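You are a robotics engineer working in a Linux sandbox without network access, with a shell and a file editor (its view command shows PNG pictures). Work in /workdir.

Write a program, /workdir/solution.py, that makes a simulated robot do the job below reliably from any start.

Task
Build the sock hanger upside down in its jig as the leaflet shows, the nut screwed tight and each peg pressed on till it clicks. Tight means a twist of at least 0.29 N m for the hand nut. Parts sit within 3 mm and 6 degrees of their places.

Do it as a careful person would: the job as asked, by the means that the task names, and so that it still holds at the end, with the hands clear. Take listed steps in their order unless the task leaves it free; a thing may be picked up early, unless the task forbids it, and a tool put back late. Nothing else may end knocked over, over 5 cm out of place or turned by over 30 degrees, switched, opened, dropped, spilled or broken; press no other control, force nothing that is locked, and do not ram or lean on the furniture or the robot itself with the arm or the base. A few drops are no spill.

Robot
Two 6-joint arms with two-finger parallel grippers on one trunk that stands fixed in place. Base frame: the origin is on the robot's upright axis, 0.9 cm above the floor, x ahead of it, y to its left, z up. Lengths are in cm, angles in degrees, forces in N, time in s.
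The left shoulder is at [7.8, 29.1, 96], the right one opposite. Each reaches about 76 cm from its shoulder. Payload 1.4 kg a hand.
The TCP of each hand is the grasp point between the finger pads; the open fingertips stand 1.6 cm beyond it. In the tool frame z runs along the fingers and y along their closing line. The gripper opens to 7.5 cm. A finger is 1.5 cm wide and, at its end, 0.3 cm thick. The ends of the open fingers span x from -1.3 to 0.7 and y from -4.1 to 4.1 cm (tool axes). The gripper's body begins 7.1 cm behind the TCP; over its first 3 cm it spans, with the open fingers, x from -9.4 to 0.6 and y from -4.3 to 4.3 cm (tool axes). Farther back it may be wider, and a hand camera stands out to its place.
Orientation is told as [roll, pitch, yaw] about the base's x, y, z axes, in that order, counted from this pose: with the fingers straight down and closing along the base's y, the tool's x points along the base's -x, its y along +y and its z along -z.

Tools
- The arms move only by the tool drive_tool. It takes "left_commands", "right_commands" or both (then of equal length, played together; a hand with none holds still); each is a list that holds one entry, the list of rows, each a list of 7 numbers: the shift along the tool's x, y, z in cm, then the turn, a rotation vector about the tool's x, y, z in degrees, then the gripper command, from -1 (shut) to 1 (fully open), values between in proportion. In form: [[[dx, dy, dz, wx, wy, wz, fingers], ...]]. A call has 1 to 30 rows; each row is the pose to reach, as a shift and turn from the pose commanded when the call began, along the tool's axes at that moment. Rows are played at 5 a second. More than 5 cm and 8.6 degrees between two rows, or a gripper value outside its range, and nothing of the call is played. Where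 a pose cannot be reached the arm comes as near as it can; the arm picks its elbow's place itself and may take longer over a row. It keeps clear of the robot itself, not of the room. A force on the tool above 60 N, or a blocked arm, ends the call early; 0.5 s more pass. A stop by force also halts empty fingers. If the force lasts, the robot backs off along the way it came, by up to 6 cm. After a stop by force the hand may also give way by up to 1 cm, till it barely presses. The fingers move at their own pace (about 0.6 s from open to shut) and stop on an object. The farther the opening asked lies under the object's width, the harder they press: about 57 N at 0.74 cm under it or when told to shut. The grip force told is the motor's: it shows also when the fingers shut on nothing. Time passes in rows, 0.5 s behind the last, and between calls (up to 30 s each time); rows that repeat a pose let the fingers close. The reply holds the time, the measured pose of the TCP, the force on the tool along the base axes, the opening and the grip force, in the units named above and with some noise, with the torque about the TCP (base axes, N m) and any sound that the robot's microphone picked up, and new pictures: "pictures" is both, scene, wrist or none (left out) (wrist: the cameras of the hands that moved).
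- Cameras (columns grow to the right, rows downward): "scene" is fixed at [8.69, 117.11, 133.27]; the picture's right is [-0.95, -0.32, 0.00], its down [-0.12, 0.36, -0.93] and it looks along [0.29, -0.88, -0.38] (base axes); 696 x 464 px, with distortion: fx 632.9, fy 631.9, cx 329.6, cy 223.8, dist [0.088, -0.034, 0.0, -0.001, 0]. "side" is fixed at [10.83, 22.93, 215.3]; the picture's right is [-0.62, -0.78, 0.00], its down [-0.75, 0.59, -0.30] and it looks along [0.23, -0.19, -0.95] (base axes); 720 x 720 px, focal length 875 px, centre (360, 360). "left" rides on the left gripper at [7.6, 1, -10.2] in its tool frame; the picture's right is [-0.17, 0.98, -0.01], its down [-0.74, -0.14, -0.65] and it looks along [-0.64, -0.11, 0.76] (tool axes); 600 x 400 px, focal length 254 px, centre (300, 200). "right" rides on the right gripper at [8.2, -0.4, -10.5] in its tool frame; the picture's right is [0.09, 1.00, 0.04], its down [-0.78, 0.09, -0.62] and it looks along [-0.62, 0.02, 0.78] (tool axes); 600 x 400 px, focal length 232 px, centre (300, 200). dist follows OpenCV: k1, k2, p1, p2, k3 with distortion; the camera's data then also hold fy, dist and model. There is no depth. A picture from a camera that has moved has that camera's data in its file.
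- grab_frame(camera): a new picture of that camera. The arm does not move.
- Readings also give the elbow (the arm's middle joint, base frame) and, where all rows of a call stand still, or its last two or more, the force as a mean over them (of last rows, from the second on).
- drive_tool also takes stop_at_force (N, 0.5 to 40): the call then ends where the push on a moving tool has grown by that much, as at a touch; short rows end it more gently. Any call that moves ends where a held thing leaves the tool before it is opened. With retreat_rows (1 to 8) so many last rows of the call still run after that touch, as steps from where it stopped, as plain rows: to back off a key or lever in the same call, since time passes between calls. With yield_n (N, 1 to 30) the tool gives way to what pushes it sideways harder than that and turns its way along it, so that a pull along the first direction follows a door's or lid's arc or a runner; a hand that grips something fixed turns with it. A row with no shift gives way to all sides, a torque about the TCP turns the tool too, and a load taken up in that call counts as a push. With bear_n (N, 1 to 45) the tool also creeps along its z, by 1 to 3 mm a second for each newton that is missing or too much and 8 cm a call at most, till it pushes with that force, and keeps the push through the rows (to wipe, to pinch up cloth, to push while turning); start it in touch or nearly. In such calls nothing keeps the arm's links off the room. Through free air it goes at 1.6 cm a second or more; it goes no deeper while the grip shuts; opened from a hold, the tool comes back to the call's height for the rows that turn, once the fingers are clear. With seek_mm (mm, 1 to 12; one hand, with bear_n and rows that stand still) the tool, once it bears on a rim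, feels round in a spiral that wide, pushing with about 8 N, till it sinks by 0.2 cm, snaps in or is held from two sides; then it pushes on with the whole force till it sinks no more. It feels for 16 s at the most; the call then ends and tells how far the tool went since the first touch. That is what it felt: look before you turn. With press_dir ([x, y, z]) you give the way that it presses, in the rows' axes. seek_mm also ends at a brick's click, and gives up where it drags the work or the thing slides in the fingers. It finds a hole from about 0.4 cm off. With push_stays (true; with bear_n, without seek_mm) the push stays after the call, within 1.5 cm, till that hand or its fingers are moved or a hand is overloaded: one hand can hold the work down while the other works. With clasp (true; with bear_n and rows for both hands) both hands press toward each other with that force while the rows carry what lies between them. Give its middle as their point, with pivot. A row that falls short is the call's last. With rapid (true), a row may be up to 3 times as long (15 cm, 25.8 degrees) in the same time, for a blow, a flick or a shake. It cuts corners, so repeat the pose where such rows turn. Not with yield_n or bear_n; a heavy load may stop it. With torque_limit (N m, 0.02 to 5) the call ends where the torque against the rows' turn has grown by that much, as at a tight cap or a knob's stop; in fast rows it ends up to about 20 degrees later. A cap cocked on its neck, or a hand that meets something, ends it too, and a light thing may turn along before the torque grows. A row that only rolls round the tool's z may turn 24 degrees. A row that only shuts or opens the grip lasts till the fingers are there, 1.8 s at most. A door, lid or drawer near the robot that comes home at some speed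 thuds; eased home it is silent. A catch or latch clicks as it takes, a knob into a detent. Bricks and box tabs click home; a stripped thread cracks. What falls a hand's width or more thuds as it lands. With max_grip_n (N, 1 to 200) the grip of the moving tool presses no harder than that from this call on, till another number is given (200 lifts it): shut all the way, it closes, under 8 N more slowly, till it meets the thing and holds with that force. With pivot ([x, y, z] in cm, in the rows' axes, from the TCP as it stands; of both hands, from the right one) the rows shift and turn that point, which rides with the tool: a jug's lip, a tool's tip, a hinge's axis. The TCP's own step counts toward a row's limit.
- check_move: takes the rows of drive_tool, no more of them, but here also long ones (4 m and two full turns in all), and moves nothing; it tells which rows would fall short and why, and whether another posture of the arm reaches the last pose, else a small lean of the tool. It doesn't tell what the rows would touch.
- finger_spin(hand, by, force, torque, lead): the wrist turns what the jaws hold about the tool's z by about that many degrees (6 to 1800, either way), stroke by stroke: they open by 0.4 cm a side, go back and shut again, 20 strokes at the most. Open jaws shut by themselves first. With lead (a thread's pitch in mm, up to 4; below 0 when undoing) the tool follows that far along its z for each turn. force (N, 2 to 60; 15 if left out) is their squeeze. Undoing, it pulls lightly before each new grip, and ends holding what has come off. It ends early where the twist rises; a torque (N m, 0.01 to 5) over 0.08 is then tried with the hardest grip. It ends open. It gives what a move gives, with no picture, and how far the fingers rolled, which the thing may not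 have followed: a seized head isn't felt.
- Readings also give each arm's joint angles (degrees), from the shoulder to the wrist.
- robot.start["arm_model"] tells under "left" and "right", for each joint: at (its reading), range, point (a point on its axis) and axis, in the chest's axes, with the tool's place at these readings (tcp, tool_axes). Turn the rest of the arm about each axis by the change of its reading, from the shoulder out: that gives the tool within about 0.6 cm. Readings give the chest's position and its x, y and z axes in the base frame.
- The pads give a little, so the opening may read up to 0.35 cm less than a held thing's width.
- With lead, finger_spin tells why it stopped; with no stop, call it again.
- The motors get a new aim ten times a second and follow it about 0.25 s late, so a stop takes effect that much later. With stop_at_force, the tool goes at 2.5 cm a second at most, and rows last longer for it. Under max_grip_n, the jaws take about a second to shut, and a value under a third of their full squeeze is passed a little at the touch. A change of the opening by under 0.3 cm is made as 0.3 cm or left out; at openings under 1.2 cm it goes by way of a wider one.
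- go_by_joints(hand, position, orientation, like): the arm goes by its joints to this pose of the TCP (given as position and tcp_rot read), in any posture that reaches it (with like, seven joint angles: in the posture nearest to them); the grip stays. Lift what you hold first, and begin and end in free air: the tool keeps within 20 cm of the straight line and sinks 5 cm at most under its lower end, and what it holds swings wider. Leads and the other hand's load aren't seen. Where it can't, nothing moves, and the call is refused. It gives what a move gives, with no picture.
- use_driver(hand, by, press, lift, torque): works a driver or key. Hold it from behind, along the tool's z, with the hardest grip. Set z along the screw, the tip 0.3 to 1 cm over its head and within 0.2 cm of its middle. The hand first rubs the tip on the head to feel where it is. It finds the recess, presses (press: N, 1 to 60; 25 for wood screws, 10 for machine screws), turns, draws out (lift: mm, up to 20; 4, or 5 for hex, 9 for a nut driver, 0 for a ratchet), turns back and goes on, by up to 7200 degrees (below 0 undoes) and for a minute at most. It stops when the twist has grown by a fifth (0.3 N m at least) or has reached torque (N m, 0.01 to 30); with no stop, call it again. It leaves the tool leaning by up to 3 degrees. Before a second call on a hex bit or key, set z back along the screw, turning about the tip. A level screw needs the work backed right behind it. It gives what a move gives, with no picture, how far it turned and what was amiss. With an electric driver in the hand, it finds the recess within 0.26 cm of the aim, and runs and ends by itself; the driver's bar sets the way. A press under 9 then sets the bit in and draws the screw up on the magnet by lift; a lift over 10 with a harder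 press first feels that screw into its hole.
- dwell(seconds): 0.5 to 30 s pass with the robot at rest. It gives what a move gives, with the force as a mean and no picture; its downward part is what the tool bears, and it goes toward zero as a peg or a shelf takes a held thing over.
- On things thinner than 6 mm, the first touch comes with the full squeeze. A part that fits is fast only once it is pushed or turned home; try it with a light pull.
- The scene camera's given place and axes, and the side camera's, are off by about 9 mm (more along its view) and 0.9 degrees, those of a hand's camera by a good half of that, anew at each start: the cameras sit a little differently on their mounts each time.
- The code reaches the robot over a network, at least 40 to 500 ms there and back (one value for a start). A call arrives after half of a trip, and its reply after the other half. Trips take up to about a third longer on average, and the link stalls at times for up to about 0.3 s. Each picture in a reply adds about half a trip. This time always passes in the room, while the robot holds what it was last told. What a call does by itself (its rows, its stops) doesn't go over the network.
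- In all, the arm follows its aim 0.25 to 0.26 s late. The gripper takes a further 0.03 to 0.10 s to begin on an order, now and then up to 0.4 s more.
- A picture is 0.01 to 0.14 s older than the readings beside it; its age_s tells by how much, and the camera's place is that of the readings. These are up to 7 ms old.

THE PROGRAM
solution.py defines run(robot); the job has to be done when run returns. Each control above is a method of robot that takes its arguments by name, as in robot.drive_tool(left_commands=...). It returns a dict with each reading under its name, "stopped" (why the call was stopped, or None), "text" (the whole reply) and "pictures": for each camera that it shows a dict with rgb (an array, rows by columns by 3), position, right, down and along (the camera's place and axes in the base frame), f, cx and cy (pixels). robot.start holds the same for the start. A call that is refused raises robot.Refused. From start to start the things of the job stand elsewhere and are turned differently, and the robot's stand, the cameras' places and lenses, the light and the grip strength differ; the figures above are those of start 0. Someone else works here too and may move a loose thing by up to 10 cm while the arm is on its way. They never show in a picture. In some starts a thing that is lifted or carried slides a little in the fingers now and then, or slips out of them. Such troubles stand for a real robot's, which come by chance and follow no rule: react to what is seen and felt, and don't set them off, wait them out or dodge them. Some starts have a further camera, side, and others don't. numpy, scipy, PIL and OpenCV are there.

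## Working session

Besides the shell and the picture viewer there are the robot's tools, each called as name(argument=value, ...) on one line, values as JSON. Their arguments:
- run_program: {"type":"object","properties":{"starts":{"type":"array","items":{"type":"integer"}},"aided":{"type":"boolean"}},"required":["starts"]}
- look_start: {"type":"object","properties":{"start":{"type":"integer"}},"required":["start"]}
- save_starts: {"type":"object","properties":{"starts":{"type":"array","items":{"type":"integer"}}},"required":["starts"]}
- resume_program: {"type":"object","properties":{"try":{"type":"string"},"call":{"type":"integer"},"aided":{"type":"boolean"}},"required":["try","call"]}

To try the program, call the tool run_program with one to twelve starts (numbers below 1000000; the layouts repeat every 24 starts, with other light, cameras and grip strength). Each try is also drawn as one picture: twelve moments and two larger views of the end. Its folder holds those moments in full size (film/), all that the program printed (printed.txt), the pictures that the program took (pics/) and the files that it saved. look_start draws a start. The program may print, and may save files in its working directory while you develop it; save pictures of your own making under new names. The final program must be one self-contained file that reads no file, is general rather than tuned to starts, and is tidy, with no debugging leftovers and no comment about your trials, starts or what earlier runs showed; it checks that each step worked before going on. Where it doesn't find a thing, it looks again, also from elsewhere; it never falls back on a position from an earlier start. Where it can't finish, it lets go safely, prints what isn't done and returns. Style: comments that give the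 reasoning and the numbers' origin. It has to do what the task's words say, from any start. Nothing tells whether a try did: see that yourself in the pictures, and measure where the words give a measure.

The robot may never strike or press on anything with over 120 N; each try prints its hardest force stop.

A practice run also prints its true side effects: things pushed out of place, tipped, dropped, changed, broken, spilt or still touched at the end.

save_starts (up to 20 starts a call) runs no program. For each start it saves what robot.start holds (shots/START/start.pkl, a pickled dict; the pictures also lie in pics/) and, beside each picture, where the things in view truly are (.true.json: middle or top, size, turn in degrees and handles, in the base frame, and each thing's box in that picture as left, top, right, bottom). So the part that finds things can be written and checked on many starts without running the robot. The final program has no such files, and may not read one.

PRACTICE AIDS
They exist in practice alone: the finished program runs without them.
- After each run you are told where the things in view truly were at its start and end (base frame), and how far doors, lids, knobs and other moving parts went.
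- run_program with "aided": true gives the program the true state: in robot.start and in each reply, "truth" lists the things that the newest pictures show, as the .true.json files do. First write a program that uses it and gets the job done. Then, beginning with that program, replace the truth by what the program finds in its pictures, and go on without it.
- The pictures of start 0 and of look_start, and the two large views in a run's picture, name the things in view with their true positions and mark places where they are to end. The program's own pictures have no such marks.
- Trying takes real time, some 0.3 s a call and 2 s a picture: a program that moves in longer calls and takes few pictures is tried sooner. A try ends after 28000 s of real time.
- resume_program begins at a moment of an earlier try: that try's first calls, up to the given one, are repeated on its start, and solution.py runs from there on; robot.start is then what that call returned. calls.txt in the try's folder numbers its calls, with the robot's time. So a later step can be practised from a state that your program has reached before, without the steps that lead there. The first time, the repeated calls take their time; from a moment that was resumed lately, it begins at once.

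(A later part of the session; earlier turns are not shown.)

View /workdir/pics/side1.png

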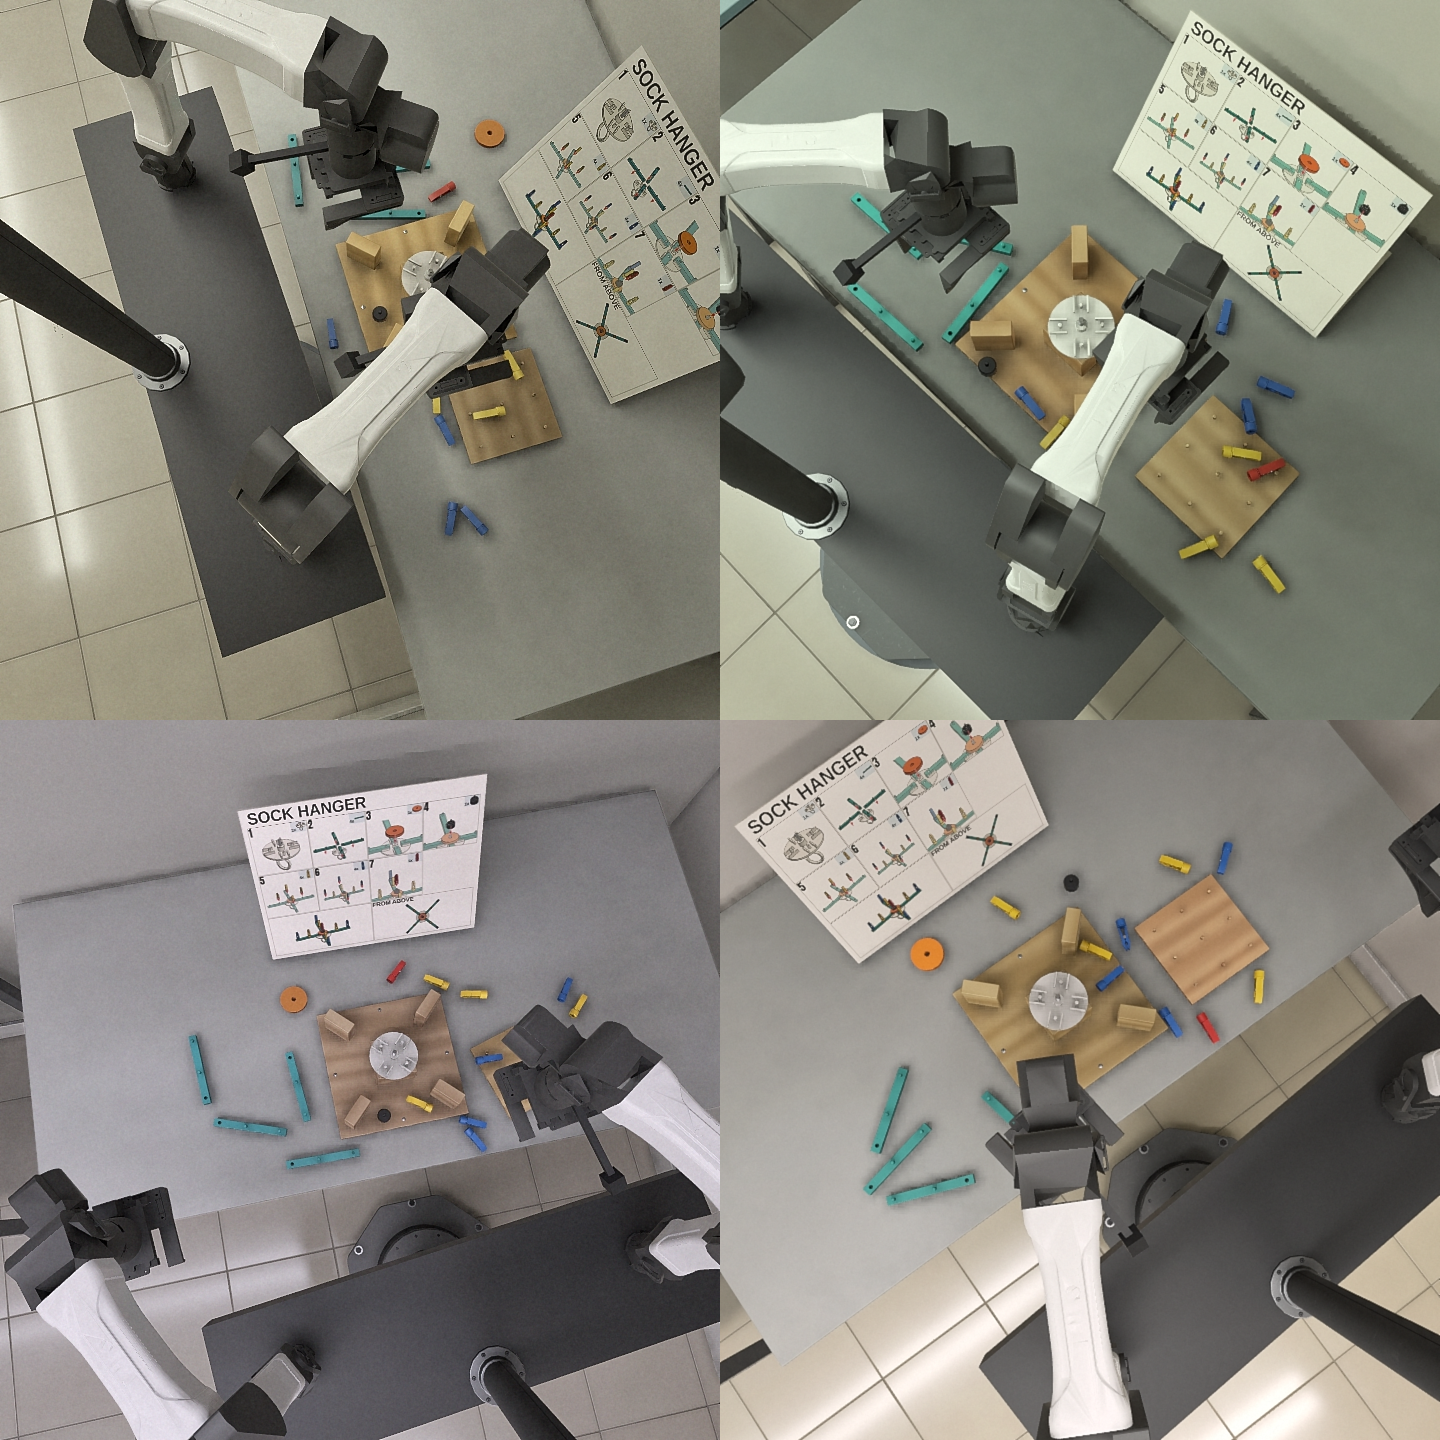

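```bash
mkdir -p /workdir/dev; cd /workdir; cat > dev/base0.py <<'E'
import numpy as np, cv2, pickle, time, os
from scipy.spatial.transform import Rotation as Rot
DOWN=np.diag([-1.,1.,-1.])
def rv(v): return cv2.Rodrigues(np.asarray(v,float))[0]
def logR(R): return Rot.from_matrix(R).as_rotvec()
def rpy2R(a): return Rot.from_euler('xyz',a,degrees=True).as_matrix()@DOWN
def R2rpy(R): return Rot.from_matrix(R@DOWN).as_euler('xyz',degrees=True)
class Hand:
    def __init__(s,robot,side,log):
        s.robot=robot; s.side=side; s.log=log; s.take(robot.start); s.cp=s.p.copy(); s.cR=s.R.copy(); s.g=1.
    def take(s,r):
        s.r=r; s.p=np.array(r[s.side+'_position']); s.R=rpy2R(r[s.side+'_tcp_rot']); s.q=np.array(r[s.side+'_joint angles'])
    def rows(s,rows,**k):
        t=time.time()
        r=s.robot.drive_tool(**{s.side+'_commands':[[[float(x) for x in w] for w in rows]]},**k)
        s.cp=s.cp+s.cR@np.array(rows[-1][:3]); s.cR=s.cR@rv(np.radians(rows[-1][3:6])); s.g=rows[-1][6]
        s.take(r); s.log.append(dict(r,side=s.side,cp=s.cp.copy(),cR=s.cR.copy()))
        print(s.side,'t%.1f'%r['clock'],'real %.1f'%(time.time()-t),'cmd',s.cp.round(2),'err',(s.p-s.cp).round(2),np.degrees(logR(s.R@s.cR.T)).round(1),'q',s.q,'F',r[s.side+'_force'],r[s.side+'_finger_gap'],r['stopped'])
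        return r
    def to(s,p,R,g=None,step=3.,**k):
        g=s.g if g is None else g
        d=s.cR.T@(np.array(p)-s.cp); w=np.degrees(logR(s.cR.T@R))
        n=int(max(np.linalg.norm(d)/step,np.linalg.norm(w)/7.5))+1
        rows=[[*(d*(i+1)/n),*(w*(i+1)/n),g] for i in range(n)]
        rows.append(rows[-1])
        return s.rows(rows,**k)
E
cat dev/base0.py > solution.py; cat >> solution.py <<'E'
def run(robot):
    log=[robot.start]
    print(os.getcwd(), os.listdir('.'), os.cpu_count())
    print(robot.start['truth'])
    L=Hand(robot,'left',log); R=Hand(robot,'right',log)
    try:
        r=L.to([45,6.6,95],rpy2R([0,0,0]),pictures='wrist'); print(r['text']); print(r.keys())
        L.to([52,6.6,88],rpy2R([0,0,0]),pictures='wrist')
        L.to([53,6.6,87.5],rpy2R([0,25,0]),pictures='wrist')
        L.to([53,6.6,87],rpy2R([0,-45,0]),pictures='wrist')
        L.to([53,6.6,85],rpy2R([0,-58,0]),pictures='wrist')
        L.to([50,6.6,95],rpy2R([0,-30,0]),pictures='wrist')
        L.to([70,6,90],rpy2R([0,-35,0]),pictures='wrist')
        L.to([50,20,95],rpy2R([0,0,0]),pictures='wrist')
        L.to([52.4,25.2,78],rpy2R([0,0,0]),pictures='wrist')
        L.to([52.4,25.2,84],rpy2R([0,0,0]))
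        L.to([39.3,27.4,84],rpy2R([0,0,-47]),pictures='wrist')
        L.to([39.3,27.4,78],rpy2R([0,0,-47]),pictures='wrist')
        L.to([41.3,29.4,78.5],rpy2R([0,0,43]),pictures='wrist')
        L.to([42.3,30.4,78],rpy2R([0,-50,43]),pictures='wrist')
        L.to([40,30,95],rpy2R([0,0,0]))
        R.to([49.8,-38.1,86],rpy2R([0,0,0]),pictures='wrist')
        R.to([51.8,-38.1,78],rpy2R([0,0,0]),pictures='wrist')
        for yaw in (-55,-10,35,80):
            d=np.array([np.cos(np.radians(yaw)),np.sin(np.radians(yaw)),0])
            R.to(np.array([49.8,-38.1,78])+5*d,rpy2R([0,-50,yaw]),pictures='wrist')
        R.to([49.8,-38.1,86],rpy2R([0,0,0]))
        R.to([40.3,-21,84],rpy2R([0,-20,0]))
        R.to([40.3,-21,79],rpy2R([0,-20,0]),pictures='wrist')
        R.to([41.3,-21,78],rpy2R([0,-55,0]),pictures='wrist')
        R.to([40,-30,95],rpy2R([0,0,0]))
        R.to([40,-30,95],rpy2R([0,0,0]),g=-0.6,pictures='wrist')
        r=R.to([40,-30,95],rpy2R([0,0,0]),g=-1,pictures='wrist')
        r=robot.check_move(right_commands=[[[0,0,0,0,0,170,1]]]); print(r)
        r=robot.go_by_joints(hand='right',position=[40,-30,90],orientation=[0,0,60]); print(r['text'])
        r=robot.grab_frame(camera='right'); print(r['text'],r.keys())
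    finally:
        pickle.dump(log,open('log.pkl','wb'))
E
```

```text
(no output)
```

run_program(starts=[0], aided=true)

```text
start 0: the program ran to its end; ended at 64 s after 31 calls; force stops 0; side effects: none; picture: runs/002_start0/film.png
truly, at the start (base frame, cm): hanger arm middle [39.3, 27.4, 74.2], turned -47.0 degrees; hanger arm middle [51.4, 42.1, 74.2], turned -179.0 degrees; hanger arm middle [33.2, 12.1, 74.2], turned -73.0 degrees; hanger arm middle [55.2, 35.7, 74.2], turned 12.0 degrees; clamp disc middle [51.4, 25.2, 73.5], turned 0.0 degrees; swivel peg middle [40.7, -18.9, 73.9], turned 146.0 degrees; swivel peg middle [57.7, -10.0, 73.9], turned -135.0 degrees; swivel peg middle [40.0, -7.2, 74.7], turned -171.0 degrees; swivel peg middle [60.0, 6.2, 74.8], turned 89.0 degrees; swivel peg middle [59.2, 12.0, 74.8], turned -152.0 degrees; swivel peg middle [48.1, -3.0, 74.8], turned 61.0 degrees; swivel peg middle [49.8, -38.1, 73.9], turned -145.0 degrees; swivel peg middle [65.8, -28.3, 73.9], turned -114.0 degrees; hand nut middle [36.3, -21.0, 74.4], turned -131.0 degrees; swivel peg middle [39.2, -11.9, 73.9], turned -96.0 degrees; hanger hub middle [51.3, 6.6, 79.1], turned -82.0 degrees
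truly, at the end (base frame, cm): hanger arm middle [39.3, 27.4, 74.2], turned -47.0 degrees; hanger arm middle [51.4, 42.1, 74.2], turned -179.0 degrees; hanger arm middle [33.2, 12.1, 74.2], turned -73.0 degrees; hanger arm middle [55.2, 35.7, 74.2], turned 12.0 degrees; clamp disc middle [51.4, 25.2, 73.5], turned 0.0 degrees; swivel peg middle [40.7, -18.9, 73.9], turned 146.0 degrees; swivel peg middle [57.7, -10.0, 73.9], turned -135.0 degrees; swivel peg middle [40.0, -7.2, 74.7], turned -171.0 degrees; swivel peg middle [60.0, 6.2, 74.8], turned 89.0 degrees; swivel peg middle [59.2, 12.0, 74.8], turned -152.0 degrees; swivel peg middle [48.1, -3.0, 74.8], turned 61.0 degrees; swivel peg middle [49.6, -38.6, 73.9], turned -162.0 degrees; swivel peg middle [65.8, -28.3, 73.9], turned -114.0 degrees; hand nut middle [36.3, -21.0, 74.4], turned -131.0 degrees; swivel peg middle [39.2, -11.9, 73.9], turned -96.0 degrees; pin board middle [51.3, -23.4, 73.9], turned -106.0 degrees
top_z': [73.1, 75.2]}, {'name': 'hanger arm', 'centre': [55.2, 35.7, 74.2], 'size': [14.4, 1.5, 2.1], 'yaw': 12.0, 'tilt': 0, 'foot_top_z': [73.1, 75.2]}, {'name': 'clamp disc', 'centre': [51.4, 25.2, 73.5], 'size': [5.5, 5.5, 0.9], 'yaw': 0.0, 'tilt': 0, 'foot_top_z': [73.1, 74.0]}, {'name': 'swivel peg', 'centre': [40.7, -18.9, 73.9], 'size': [1.6, 1.6, 5.4], 'yaw': 146.0, 'tilt': 93, 'foot_top_z': [72.9, 74.8]}, {'name': 'swivel peg', 'centre': [57.7, -10.0, 73.9], 'size': [1.6, 1.6, 5.4], 'yaw': -135.0, 'tilt': 93, 'foot_top_z': [72.9, 74.8]}, {'name': 'swivel peg', 'centre': [40.0, -7.2, 74.7], 'size': [1.6, 1.6, 5.4], 'yaw': -171.0, 'tilt': 71, 'foot_top_z': [73.0, 76.5]}, {'name': 'swivel peg', 'centre': [60.0, 6.2, 74.8], 'size': [1.6, 1.6, 5.4], 'yaw': 89.0, 'tilt': 93, 'foot_top_z':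 [73.9, 75.8]}, {'name': 'swivel peg', 'centre': [59.2, 12.0, 74.8], 'size': [1.6, 1.6, 5.4], 'yaw': -152.0, 'tilt': 93, 'foot_top_z': [73.9, 75.8]}, {'name': 'swivel peg', 'centre': [48.1, -3.0, 74.8], 'size': [1.6, 1.6, 5.4], 'yaw': 61.0, 'tilt': 93, 'foot_top_z': [73.9, 75.8]}, {'name': 'swivel peg', 'centre': [49.6, -38.6, 73.9], 'size': [1.6, 1.6, 5.4], 'yaw': -162.0, 'tilt': 93, 'foot_top_z': [72.9, 74.8]}, {'name': 'swivel peg', 'centre': [65.8, -28.3, 73.9], 'size': [1.6, 1.6, 5.4], 'yaw': -114.0, 'tilt': 93, 'foot_top_z': [72.9, 74.8]}, {'name': 'hand nut', 'centre': [36.3, -21.0, 74.4], 'size': [2.7, 2.7, 2.6], 'yaw': -131.0, 'tilt': 0, 'foot_top_z': [73.1, 75.7]}, {'name': 'swivel peg', 'centre': [39.2, -11.9, 73.9], 'size': [1.6, 1.6, 5.4], 'yaw': -96.0, 'tilt': 93, 'foot_top_z': [72.9, 74.8]}, {'name': 'pin board', 'centre': [51.3, -23.4, 73.9], 'size': [16.4, 16.4, 1.6], 'yaw': -106.0, 'tilt': 0, 'foot_top_z': [73.1, 74.7]}], 'pictures': {}}
clock: 63.8
left_position: [30.65, 32.25, 92.73]
left_tcp_rot: [0.3, -26.2, 0.7]
left_force: [-4.8, -2.2, -2.9]
left_moment: [0.1, -0.16, 0.12]
left_finger_gap: 7.5
left_grip_force: 0.0
left_joint angles: [-5.7, -19.2, 0.0, 133.7, 39.3, 88.0, -4.6]
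left_elbow: [-0.7, 29.3, 120.89]
right_position: [39.19, -30.24, 89.83]
right_tcp_rot: [1.4, 2.2, 55.4]
right_force: [6.5, 0.4, 0.4]
right_moment: [-0.14, 0.16, -0.08]
right_finger_gap: 0.0
right_grip_force: 38.8
right_joint angles: [5.8, 23.6, 0.0, 95.2, 63.8, 90.8, -49.6]
right_elbow: [18.52, -28.7, 120.18]
chest position: [-0.0, -0.0, 96.01]
chest axes: [[1.0, 0.0, 0.0], [0.0, 1.0, 0.0], [0.0, 0.0, 1.0]]
taken dict_keys(['stopped', 'text', 'taken', 'truth', 'pictures'])
```

```bash
cd /workdir; ls runs/002_start0 runs/002_start0/*/; cut -c1-260 runs/002_start0/printed.txt | head -90; cat runs/002_start0/calls.txt | cut -c1-200 | head -5
```

```text
runs/002_start0:
calls.txt
film
film.png
log.pkl
pics
printed.txt
solution.py

runs/002_start0/film/:
00_0s.png
01_7s.png
02_13s.png
03_18s.png
04_24s.png
05_30s.png
06_36s.png
07_43s.png
08_51s.png
09_57s.png
10_62s.png
11_64s.png

runs/002_start0/pics/:
000_left.json
000_left.png
000_right.json
000_right.png
000_scene.json
000_scene.png
000_side.json
000_side.png
001_left.json
001_left.png
002_left.json
002_left.png
003_left.json
003_left.png
004_left.json
004_left.png
006_left.json
006_left.png
007_left.json
007_left.png
008_left.json
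008_left.png
010_left.json
010_left.png
011_left.json
011_left.png
014_left.json
014_left.png
015_left.json
015_left.png
017_left.json
017_left.png
018_left.json
018_left.png
021_right.json
021_right.png
023_right.json
023_right.png
024_right.json
024_right.png
025_right.json
025_right.png
027_right.json
027_right.png
028_right.json
028_right.png
032_right.json
032_right.png
033_right.json
033_right.png
036_right.json
036_right.png
037_right.json
037_right.png
041_right.json
041_right.png
/workdir/runs/002_start0 ['.link', 'solution.py', 'printed.txt', 'pics'] 2
[{'name': 'hanger arm', 'centre': [39.3, 27.4, 74.2], 'size': [14.4, 1.5, 2.1], 'yaw': -47.0, 'tilt': 0, 'foot_top_z': [73.1, 75.2]}, {'name': 'hanger arm', 'centre': [51.4, 42.1, 74.2], 'size': [14.4, 1.5, 2.1], 'yaw': -179.0, 'tilt': 0, 'foot_top_z': [73.1, 
left t2.0 real 1.3 cmd [45.   6.6 95. ] err [-3.22  2.38  1.61] [ 0.2 -2.  -0.3] q [28.1 43.1  0.  48.  87.2 91.1 27.8] F [-8.0, 5.5, -3.9] 7.5 None
clock: 2.0
left_position: [41.78, 8.98, 96.61]
left_tcp_rot: [0.2, -2.0, -0.3]
left_force: [-8.0, 5.5, -3.9]
left_moment: [0.05, -0.12, -0.07]
left_finger_gap: 7.5
left_grip_force: 0.0
left_joint angles: [28.1, 43.1, 0.0, 48.0, 87.2, 91.1, 27.8]
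left_elbow: [23.71, 20.59, 115.31]
left hand out of reach, approached as far as the arm can: row 6 (row 6: joint 4 at its end (1 is at the shoulder); short by 1.9 cm and 0.0 degrees)
right_position: [27.69, -43.38, 100.69]
right_tcp_rot: [-0.4, 2.0, -0.9]
right_force: [0.1, 0.3, 0.7]
right_moment: [-0.02, 0.01, -0.01]
right_finger_gap: 7.5
right_grip_force: 0.1
right_joint angles: [-26.5, 6.3, 0.0, 92.2, 83.1, 91.3, -25.7]
right_elbow: [10.4, -32.2, 122.2]
left joints allow a turn about the tool's z of: [10.0, -90.0]
chest position: [-0.0, -0.0, 96.01]
chest axes: [[1.0, 0.0, 0.0], [0.0, 1.0, 0.0], [0.0, 0.0, 1.0]]
dict_keys(['stopped', 'text', 'clock', 'left_position', 'left_tcp_rot', 'left_force', 'left_moment', 'left_finger_gap', 'left_grip_force', 'left_joint angles', 'left_elbow', 'left hand out of reach, approached as far as the arm can', 'right_position', 'right_t
left t3.5 real 0.9 cmd [52.   6.6 88. ] err [-5.97  1.81  4.49] [-0.3 -3.   0.5] q [26.2 54.8  0.  36.4 86.  91.1 26.8] F [-13.8, 6.4, -3.6] 7.5 None
left t4.5 real 0.7 cmd [53.   6.6 87.5] err [-6.89  1.8   5.03] [ -0.3 -28.1   0.5] q [26.2 54.9  0.  36.1 86.  91.1 26.7] F [-6.2, 2.7, -1.3] 7.5 None
left t7.5 real 1.6 cmd [53.   6.6 87. ] err [-7.21  2.05  3.84] [ -0.5 -23.7  -0.6] q [ 39.2  14.1   0.  133.  -30.7 125.2  16.4] F [4.8, -1.9, -0.7] 7.5 None
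left t8.9 real 1.1 cmd [53.   6.6 85. ] err [-6.15  2.08  4.6 ] [ -0.7 -24.5  -0.7] q [ 40.1  26.    0.  140.  -66.4 128.7   6.6] F [0.8, 0.0, 3.3] 7.5 None
left t10.7 real 1.1 cmd [50.   6.6 95. ] err [-9.73  2.61  1.87] [  0.9 -26.5   0.5] q [ 42.8  -0.9   0.  122.3  11.1 125.4  27.2] F [0.6, 1.3, -4.3] 7.5 None
left t13.3 real 1.5 cmd [70.  6. 90.] err [-10.49   2.46  12.57] [ -0.9 -27.4   1.2] q [ 27.8  28.4   0.   78.3  13.9 114.8  15.3] F [-11.1, 4.8, -3.8] 7.5 None
left t16.1 real 1.7 cmd [50. 20. 95.] err [-9.47  2.21  2.2 ] [  0.4 -26.8   0.6] q [ 14.4   3.4   0.  104.2  46.4  96.9  13.3] F [6.6, -1.8, 1.7] 7.5 None
left t18.3 real 1.3 cmd [52.4 25.2 78. ] err [-4.28  2.4   4.95] [  0.8 -24.1   0.7] q [  3.8  28.4   0.  105.2  22.5  92.4   4. ] F [-7.8, 0.2, -0.2] 7.5 None
left t19.9 real 0.8 cmd [52.4 25.2 84. ] err [-5.2   2.38  3.91] [  0.6 -26.1   0.6] q [  3.9  20.5   0.  105.   28.5  92.4   3.9] F [6.1, -0.4, -1.1] 7.5 None
left t22.2 real 1.4 cmd [39.3 27.4 84. ] err [-4.95  2.37 -1.67] [ -0.8 -23.7   1.4] q [  7.5   2.    0.  143.5  10.9  92.6 -38.6] F [6.4, 0.5, -2.2] 7.5 None
left t23.8 real 1.1 cmd [39.3 27.4 78. ] err [-3.05  2.29 -0.75] [ -0.6 -24.2   0.7] q [  7.3  16.1   0.  143.8  -4.   92.6 -39.5] F [-5.2, 0.3, 2.8] 7.5 None
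left t27.2 real 2.0 cmd [41.3 29.4 78.5] err [-2.24  2.42  0.36] [  1.3 -26.7  -1.3] q [ -8.9  16.5   0.  137.8  -0.8  86.9  33.5] F [-3.8, -1.8, 1.9] 7.5 None
left t29.9 real 1.7 cmd [42.3 30.4 78. ] err [-3.11  1.28 -0.49] [ -2.  -21.8  -3.2] q [ 11.1  38.2   0.  163.4 -81.2 127.5  36.8] F [-3.3, -0.1, 13.2] 7.5 None
left t32.7 real 1.4 cmd [40. 30. 95.] err [-9.11  2.31 -2.21] [  0.6 -26.8   1. ] q [ -5.7 -19.2   0.  133.7  38.8  88.2  -4.3] F [-4.0, -3.0, -2.4] 7.5 None
right t35.6 real 1.9 cmd [ 49.8 -38.1  86. ] err [ 0.17 -0.66  0.62] [-1.1 -1.2  0.7] q [ -9.9  53.9   0.   51.6  73.   90.8 -10.6] F [-14.7, 2.5, -2.6] 7.5 None
right t37.2 real 1.2 cmd [ 51.8 -38.1  78. ] err [-0.79 -0.52  0.61] [-0.6  1.2  0.5] q [ -9.6  64.6   0.   50.1  66.4  90.8 -10.1] F [-14.1, 1.3, 0.6] 7.5 None
right t40.2 real 1.7 cmd [ 52.67 -42.2   78.  ] err [-0.61  0.16 -1.38] [0.9 3.  1.3] q [ -6.   42.1   0.  108.7  -6.3 124.1  35.7] F [7.8, -2.2, -3.5] 7.5 None
right t42.6 real 1.3 cmd [ 54.72 -38.97  78.  ] err [-0.64  0.19 -1.46] [ 0.4  2.7 -1.2] q [-10.1  40.1   0.  116.6 -24.   91.    0.7] F [5.6, -0.1, -3.5] 7.5 None
right t45.0 real 1.6 cmd [ 53.9  -35.23  78.  ] err [0.07 0.16 0.02] [-0.4 -0.2 -1. ] q [-14.8  40.3   0.  109.8  -8.3  55.1 -36.6] F [-4.7, 3.7, 0.2] 7.5 None
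right t47.5 real 1.4 cmd [ 50.67 -33.18  78.  ] err [ 0.15 -0.2   0.61] [-1.2 -0.8 -0.6] q [-16.7  53.    0.   78.3  54.6  41.3 -99.2] F [-11.3, 5.2, 2.2] 7.5 None
right t51.1 real 1.6 cmd [ 49.8 -38.1  86. ] err [ 0.35 -0.04  0.59] [ 0.9 -2.1  0.7] q [ -9.9  53.5   0.   52.4  72.2  88.7 -10.6] F [-16.3, 1.9, -2.5] 7.5 None
right t53.4 real 1.2 cmd [ 40.3 -21.   84. ] err [-0.49  0.04 -0.71] [0.4 2.7 1.3] q [ 15.1  19.2   0.  116.6  27.3  93.7  13.3] F [8.4, 1.9, -1.0] 7.5 None
right t54.7 real 0.9 cmd [ 40.3 -21.   79. ] err [0.02 0.14 0.62] [0.8 0.4 0.9] q [ 15.1  23.5   0.  121.   16.3  94.   13.6] F [0.2, -1.0, 3.0] 7.5 None
right t56.7 real 1.3 cmd [ 41.3 -21.   78. ] err [ 0.08  0.18 -0.01] [1.  1.1 0.2] q [ 19.9  24.5   0.  152.4 -49.2 105.2  12.7] F [0.4, -1.3, 4.6] 7.5 None
right t59.3 real 1.5 cmd [ 40. -30.  95.] err [ 0.2  -0.06  0.15] [-1.2 -2.  -0.4] q [ 0.4 23.6  0.  82.2 72.2 91.2  0.8] F [-10.3, 0.7, -2.1] 7.5 None
right t60.8 real 1.1 cmd [ 40. -30.  95.] err [-0.08 -0.03  0.14] [-1.1 -1.  -0.3] q [ 0.4 23.9  0.  82.  73.2 91.1  0.7] F [-10.3, 0.5, -4.2] 1.55 None
right t62.2 real 0.9 cmd [ 40. -30.  95.] err [-0.07  0.01  0.14] [-0.9 -1.1 -0.2] q [ 0.4 23.8  0.  82.  73.1 90.9  0.6] F [-7.2, 1.0, -2.6] 0.0 None
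{'stopped': None, 'text': 'right hand would fall short: row 1 (row 1: joint 6 at its end (1 is at the shoulder); short by 0.1 cm and 45.0 degrees; no clear posture reaches the last pose from here)', 'right hand would fall short': 'row 1 (row 1: joint 6 at its 
clock: 63.8
left_position: [30.65, 32.25, 92.73]
left_tcp_rot: [0.3, -26.2, 0.7]
left_force: [-4.8, -2.2, -2.9]
left_moment: [0.1, -0.16, 0.12]
left_finger_gap: 7.5
left_grip_force: 0.0
left_joint angles: [-5.7, -19.2, 0.0, 133.7, 39.3, 88.0, -4.6]
left_elbow: [-0.7, 29.3, 120.89]
right_position: [39.19, -30.24, 89.83]
right_tcp_rot: [1.4, 2.2, 55.4]
right_force: [6.5, 0.4, 0.4]
right_moment: [-0.14, 0.16, -0.08]
right_finger_gap: 0.0
right_grip_force: 38.8
right_joint angles: [5.8, 23.6, 0.0, 95.2, 63.8, 90.8, -49.6]
right_elbow: [18.52, -28.7, 120.18]
chest position: [-0.0, -0.0, 96.01]
chest axes: [[1.0, 0.0, 0.0], [0.0, 1.0, 0.0], [0.0, 0.0, 1.0]]
taken dict_keys(['stopped', 'text', 'taken', 'truth', 'pictures'])
1 2.0 s drive_tool
2 3.5 s drive_tool
3 4.5 s drive_tool
4 7.5 s drive_tool
5 8.9 s drive_tool
```

```bash
cd /workdir; cat > dev/mont.py <<'E'
import cv2, numpy as np, sys, glob
def mont(ims, cols, out, labels=None):
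    h=max(i.shape[0] for i in ims); w=max(i.shape[1] for i in ims)
    rows=(len(ims)+cols-1)//cols
    M=np.zeros((rows*h,cols*w,3),np.uint8)
    for k,i in enumerate(ims):
        i=i.copy()
        if labels: cv2.putText(i,str(labels[k]),(3,14),0,0.5,(255,0,255),1)
        M[k//cols*h:k//cols*h+i.shape[0],k%cols*w:k%cols*w+i.shape[1]]=i
    cv2.imwrite(out,M)
if __name__=='__main__':
    d=sys.argv[1]; cols=int(sys.argv[2]); sc=float(sys.argv[3])
    ims=[];lab=[]
    for a in sys.argv[4:]:
        p=a.split(':'); f=sorted(glob.glob(f'{d}/pics/{p[0]}*.png'))[0]; im=cv2.imread(f)
        if len(p)>1:
            x,y,w,h=map(int,p[1].split(',')); im=im[y:y+h,x:x+w]
        ims.append(cv2.resize(im,None,fx=sc,fy=sc,interpolation=cv2.INTER_CUBIC if sc>1 else cv2.INTER_AREA)); lab.append(p[0])
    mont(ims,cols,'/workdir/pics/m.png',lab)
E
python3 dev/mont.py runs/002_start0 3 0.9 002 004 006 008 011 017 023 024 025 032 033 036
```

```text
(no output)
```

View /workdir/pics/m.png

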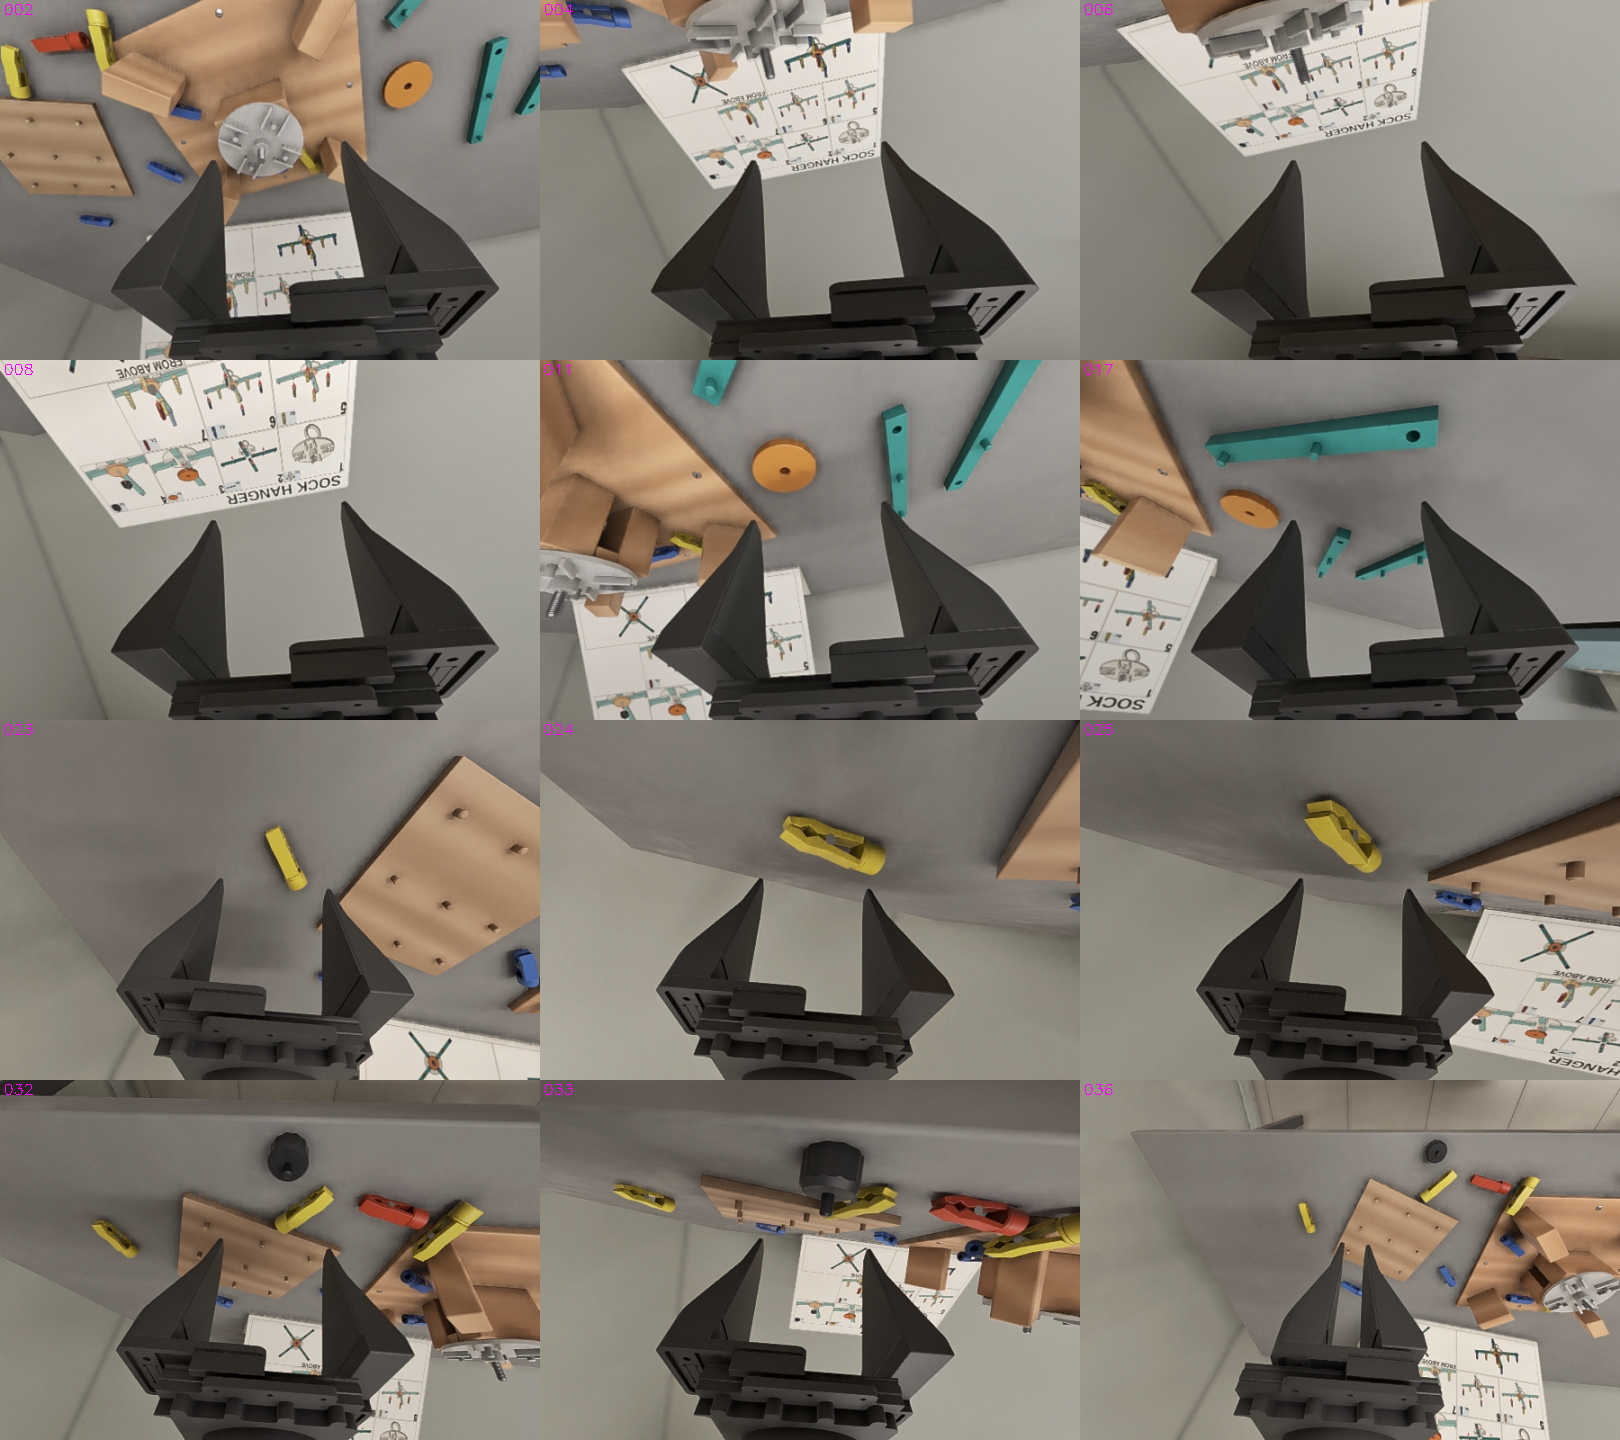

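```bash
cd /workdir; python3 dev/mont.py runs/002_start0 3 3.5 002:220,100,140,110 024:255,85,140,110 025:225,70,140,110 023:250,100,140,110 027:230,60,140,110 028:230,60,140,110 033:260,50,140,110 033:420,100,140,110 004:180,0,140,110
```

```text
(no output)
```

View /workdir/pics/m.png

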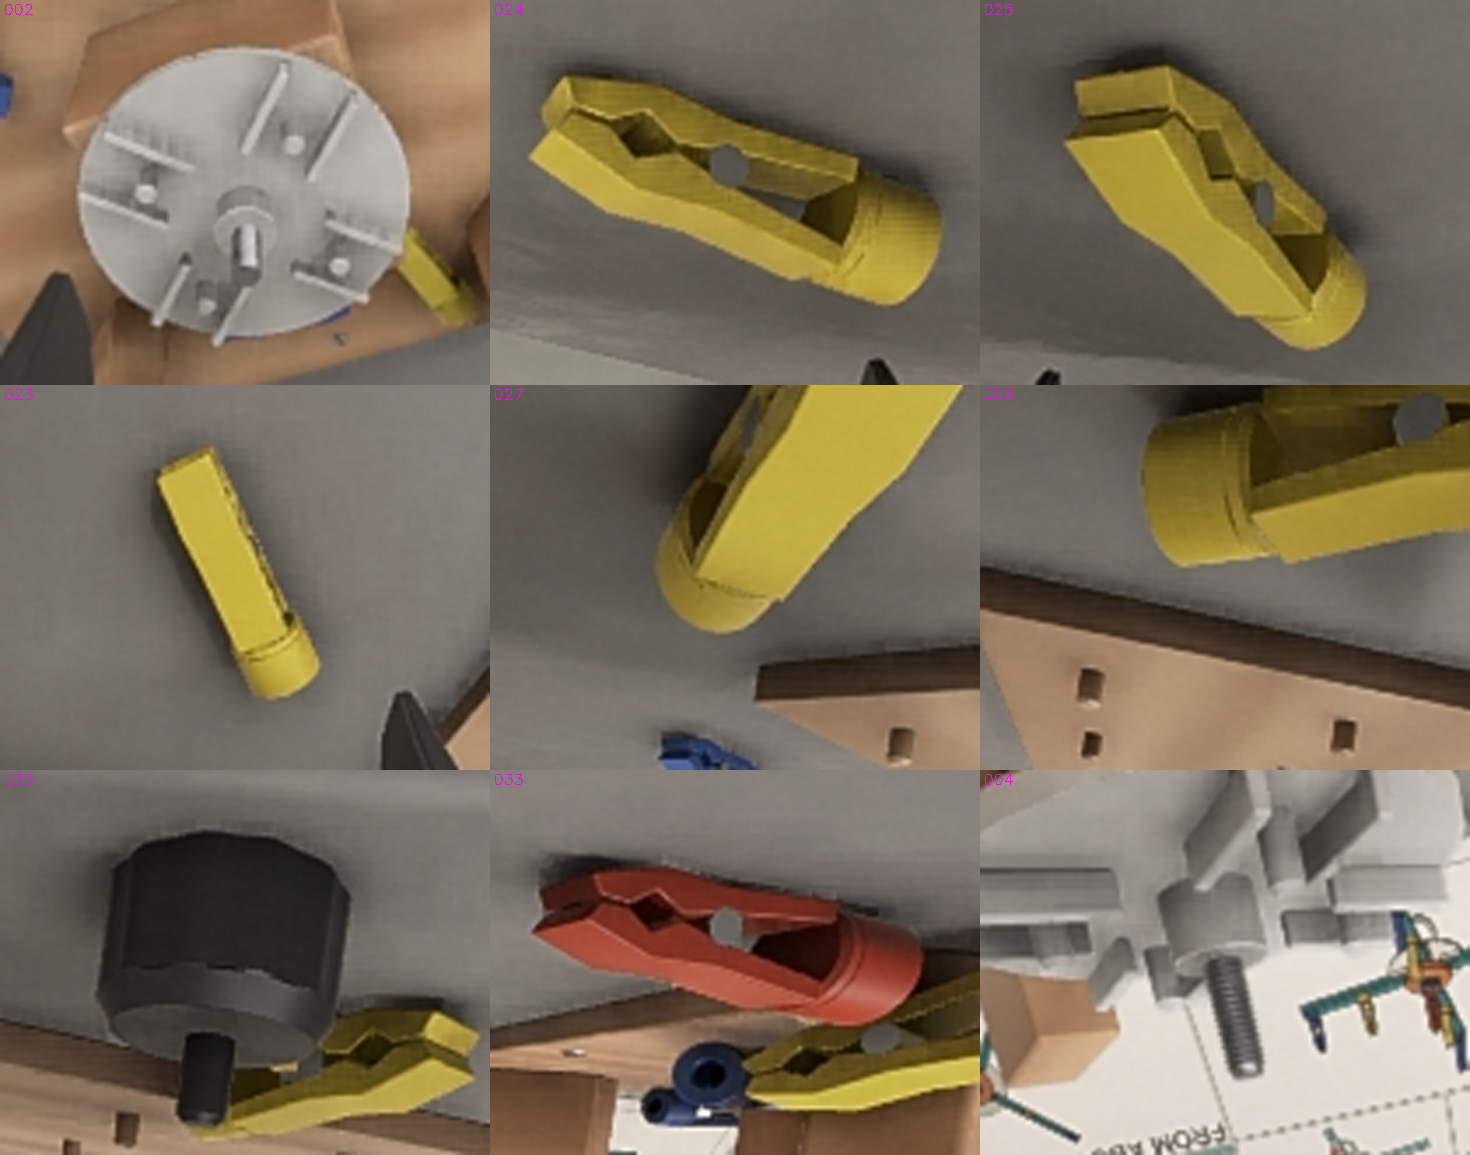

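```bash
cd /workdir; cat > /tmp/k.py <<'E'
import sys; sys.path.insert(0,'dev')
from base0 import *
np.set_printoptions(precision=3,suppress=True,linewidth=200)
log=pickle.load(open('runs/002_start0/log.pkl','rb'))
def fk(m,q,pts=False):
    R=np.eye(3);t=np.zeros(3);P=[];A=[]
    for i in range(7):
        a=np.array(m['axis'][i]);p=np.array(m['point'][i])
        P.append(R@p+t);A.append(R@a)
        if i==2: continue
        Ri=rv(a/np.linalg.norm(a)*np.radians(q[i]-m['at'][i])); t=t+R@(p-Ri@p); R=R@Ri
    if pts: return np.array(P),np.array(A),R@m['tcp']+t,R@np.array(m['tool_axes']).T
    return R@m['tcp']+t,R@np.array(m['tool_axes']).T
M=log[0]['arm_model']
for r in log[1::3]:
    s=r['side'];p,R=fk(M[s],r[s+'_joint angles'])
    print(s,p+r['chest position']-r[s+'_position'],np.degrees(logR(R@rpy2R(r[s+'_tcp_rot']).T)),end=' ')
    if r['pictures']:
        c=r['pictures'][s];Rt=rpy2R(r[s+'_tcp_rot']);print(Rt.T@(c['position']-r[s+'_position']),Rt.T@c['along'])
    else: print()
for side in ('left','right'):
  Z=[]
  for k in range(20):
    d=pickle.load(open(f'shots/{k}/start.pkl','rb'))
    P,A,p,R=fk(d['arm_model'][side],[0,0,0,90,0,90,0],True); Z.append(np.vstack([P,A,p,R,d['chest position']]))
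  print(np.hstack([np.mean(Z,0),np.std(Z,0)]))
for k in range(0,20,2):
    d=pickle.load(open(f'shots/{k}/start.pkl','rb'))
    for s in ('left','right'):
        c=d['pictures'][s];Rt=rpy2R(d[s+'_tcp_rot']);print(Rt.T@(c['position']-d[s+'_position']),Rt.T@c['along'],end=' ')
    print(d['pictures']['scene']['position'],d['pictures']['scene']['f'])
E
python3 /tmp/k.py
```

```text
left [-0.01  -0.039  0.035] [-0.014 -0.013  0.018] [  7.652   0.934 -10.25 ] [-0.644 -0.11   0.757]
left [-0.006 -0.033  0.032] [ 0.002  0.014 -0.087] [  7.632   0.958 -10.208] [-0.645 -0.109  0.757]
left [0.003 0.025 0.018] [-0.051 -0.044  0.086] [  7.664   0.949 -10.242] [-0.645 -0.108  0.757]
left [-0.004  0.013 -0.035] [-0.002  0.007 -0.056] 
left [-0.038 -0.01  -0.015] [-0.055  0.085 -0.024] [  7.637   0.956 -10.24 ] [-0.643 -0.11   0.758]
right [0.037 0.028 0.059] [ 0.037 -0.131  0.003] [  8.337  -0.486 -10.429] [-0.621  0.023  0.783]
right [ 0.011 -0.021  0.018] [-0.029 -0.007 -0.062] [  8.297  -0.47  -10.405] [-0.622  0.024  0.783]
right [ 0.015 -0.001  0.01 ] [ 0.026 -0.011  0.006] 
right [ 0.013 -0.008  0.024] [0.006 0.081 0.041] [  8.271  -0.469 -10.444] [-0.621  0.025  0.783]
right [-0.002  0.017  0.019] [ 0.01  -0.014  0.001] [  8.31   -0.504 -10.425] [-0.621  0.023  0.783]
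[[ 6.    30.    -4.09   0.     0.     0.   ]
 [ 8.    29.998  0.     0.003  0.003  0.   ]
 [ 8.    29.998  0.     0.003  0.003  0.   ]
 [ 7.999 29.997 26.4    0.004  0.003  0.003]
 [32.5   29.998 32.401  0.003  0.003  0.004]
 [39.901 30.001 36.353  0.005  0.003  0.005]
 [43.431 30.002 32.401  0.004  0.003  0.006]
 [ 0.     0.    -1.     0.     0.     0.   ]
 [-0.     1.     0.     0.     0.     0.   ]
 [ 0.     0.     0.     0.     0.     0.   ]
 [-0.     1.    -0.     0.     0.     0.   ]
 [-0.     1.    -0.     0.     0.     0.   ]
 [-0.    -0.     1.     0.     0.     0.   ]
 [-1.    -0.    -0.     0.     0.     0.   ]
 [56.53  30.    28.002  0.004  0.003  0.007]
 [-0.    -0.     1.     0.     0.     0.   ]
 [-0.     1.     0.     0.     0.     0.   ]
 [-1.    -0.     0.     0.     0.     0.   ]
 [ 0.005 -0.002 96.001  0.01   0.011  0.009]]
[[  6.    -30.     -4.09    0.      0.      0.   ]
 [  8.001 -29.997   0.      0.003   0.003   0.   ]
 [  8.001 -29.997   0.      0.003   0.003   0.   ]
 [  7.999 -29.997  26.4     0.003   0.003   0.003]
 [ 32.499 -29.997  32.4     0.003   0.003   0.004]
 [ 39.901 -30.001  36.352   0.006   0.004   0.004]
 [ 43.429 -30.     32.401   0.005   0.003   0.006]
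 [  0.      0.      1.      0.      0.      0.   ]
 [ -0.      1.      0.      0.      0.      0.   ]
 [  0.      0.      0.      0.      0.      0.   ]
 [ -0.      1.      0.      0.      0.      0.   ]
 [ -0.      1.      0.      0.      0.      0.   ]
 [ -0.      0.     -1.      0.      0.      0.   ]
 [  1.      0.     -0.      0.      0.      0.   ]
 [ 56.53  -30.     28.002   0.005   0.004   0.006]
 [ -0.     -0.      1.      0.      0.      0.   ]
 [  0.      1.      0.      0.      0.      0.   ]
 [ -1.      0.     -0.      0.      0.      0.   ]
 [  0.005  -0.002  96.001   0.01    0.011   0.009]]
[  7.656   0.932 -10.227] [-0.645 -0.11   0.756] [  8.314  -0.488 -10.433] [-0.622  0.023  0.783] [  8.69 117.11 133.27] 632.9
[  7.617   1.368 -10.169] [-0.546  0.011  0.838] [  7.89   -1.399 -10.46 ] [-0.647  0.015  0.762] [ 25.34  82.42 109.99] 548.5
[  8.341   1.266 -10.103] [-0.569  0.008  0.822] [  7.932  -1.07  -10.471] [-0.646  0.092  0.758] [ 58.21  80.12 119.09] 485.5
[  7.641   0.271 -10.057] [-0.596  0.01   0.803] [  8.847  -1.328 -10.323] [-0.55   0.021  0.835] [ -5.92  75.06 112.74] 620.4
[  8.954   0.59  -10.579] [-0.569 -0.098  0.816] [  7.982  -0.863 -10.345] [-0.537  0.101  0.837] [ 10.46  70.72 119.18] 518.3
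[  7.784   1.045 -10.005] [-0.648 -0.021  0.761] [  8.24   -0.84  -10.489] [-0.569  0.013  0.822] [ 10.37 112.77 146.76] 620.4
[  8.882   0.584 -10.508] [-0.619 -0.059  0.783] [  8.06   -0.903 -10.085] [-0.627  0.07   0.776] [  3.15  76.88 131.98] 494.8
[  8.02    0.907 -10.231] [-0.584 -0.102  0.805] [  8.509  -0.818 -10.061] [-0.667  0.051  0.743] [ 26.9   82.65 129.52] 551.2
[  8.563   0.211 -10.365] [-0.637 -0.099  0.764] [  8.764  -1.337 -10.36 ] [-0.641  0.082  0.763] [ 75.61  66.43 123.31] 553.2
[  8.062   0.478 -10.201] [-0.568 -0.119  0.815] [  8.484  -0.904 -10.137] [-0.656  0.048  0.754] [  1.91  71.1  110.76] 521.2
```

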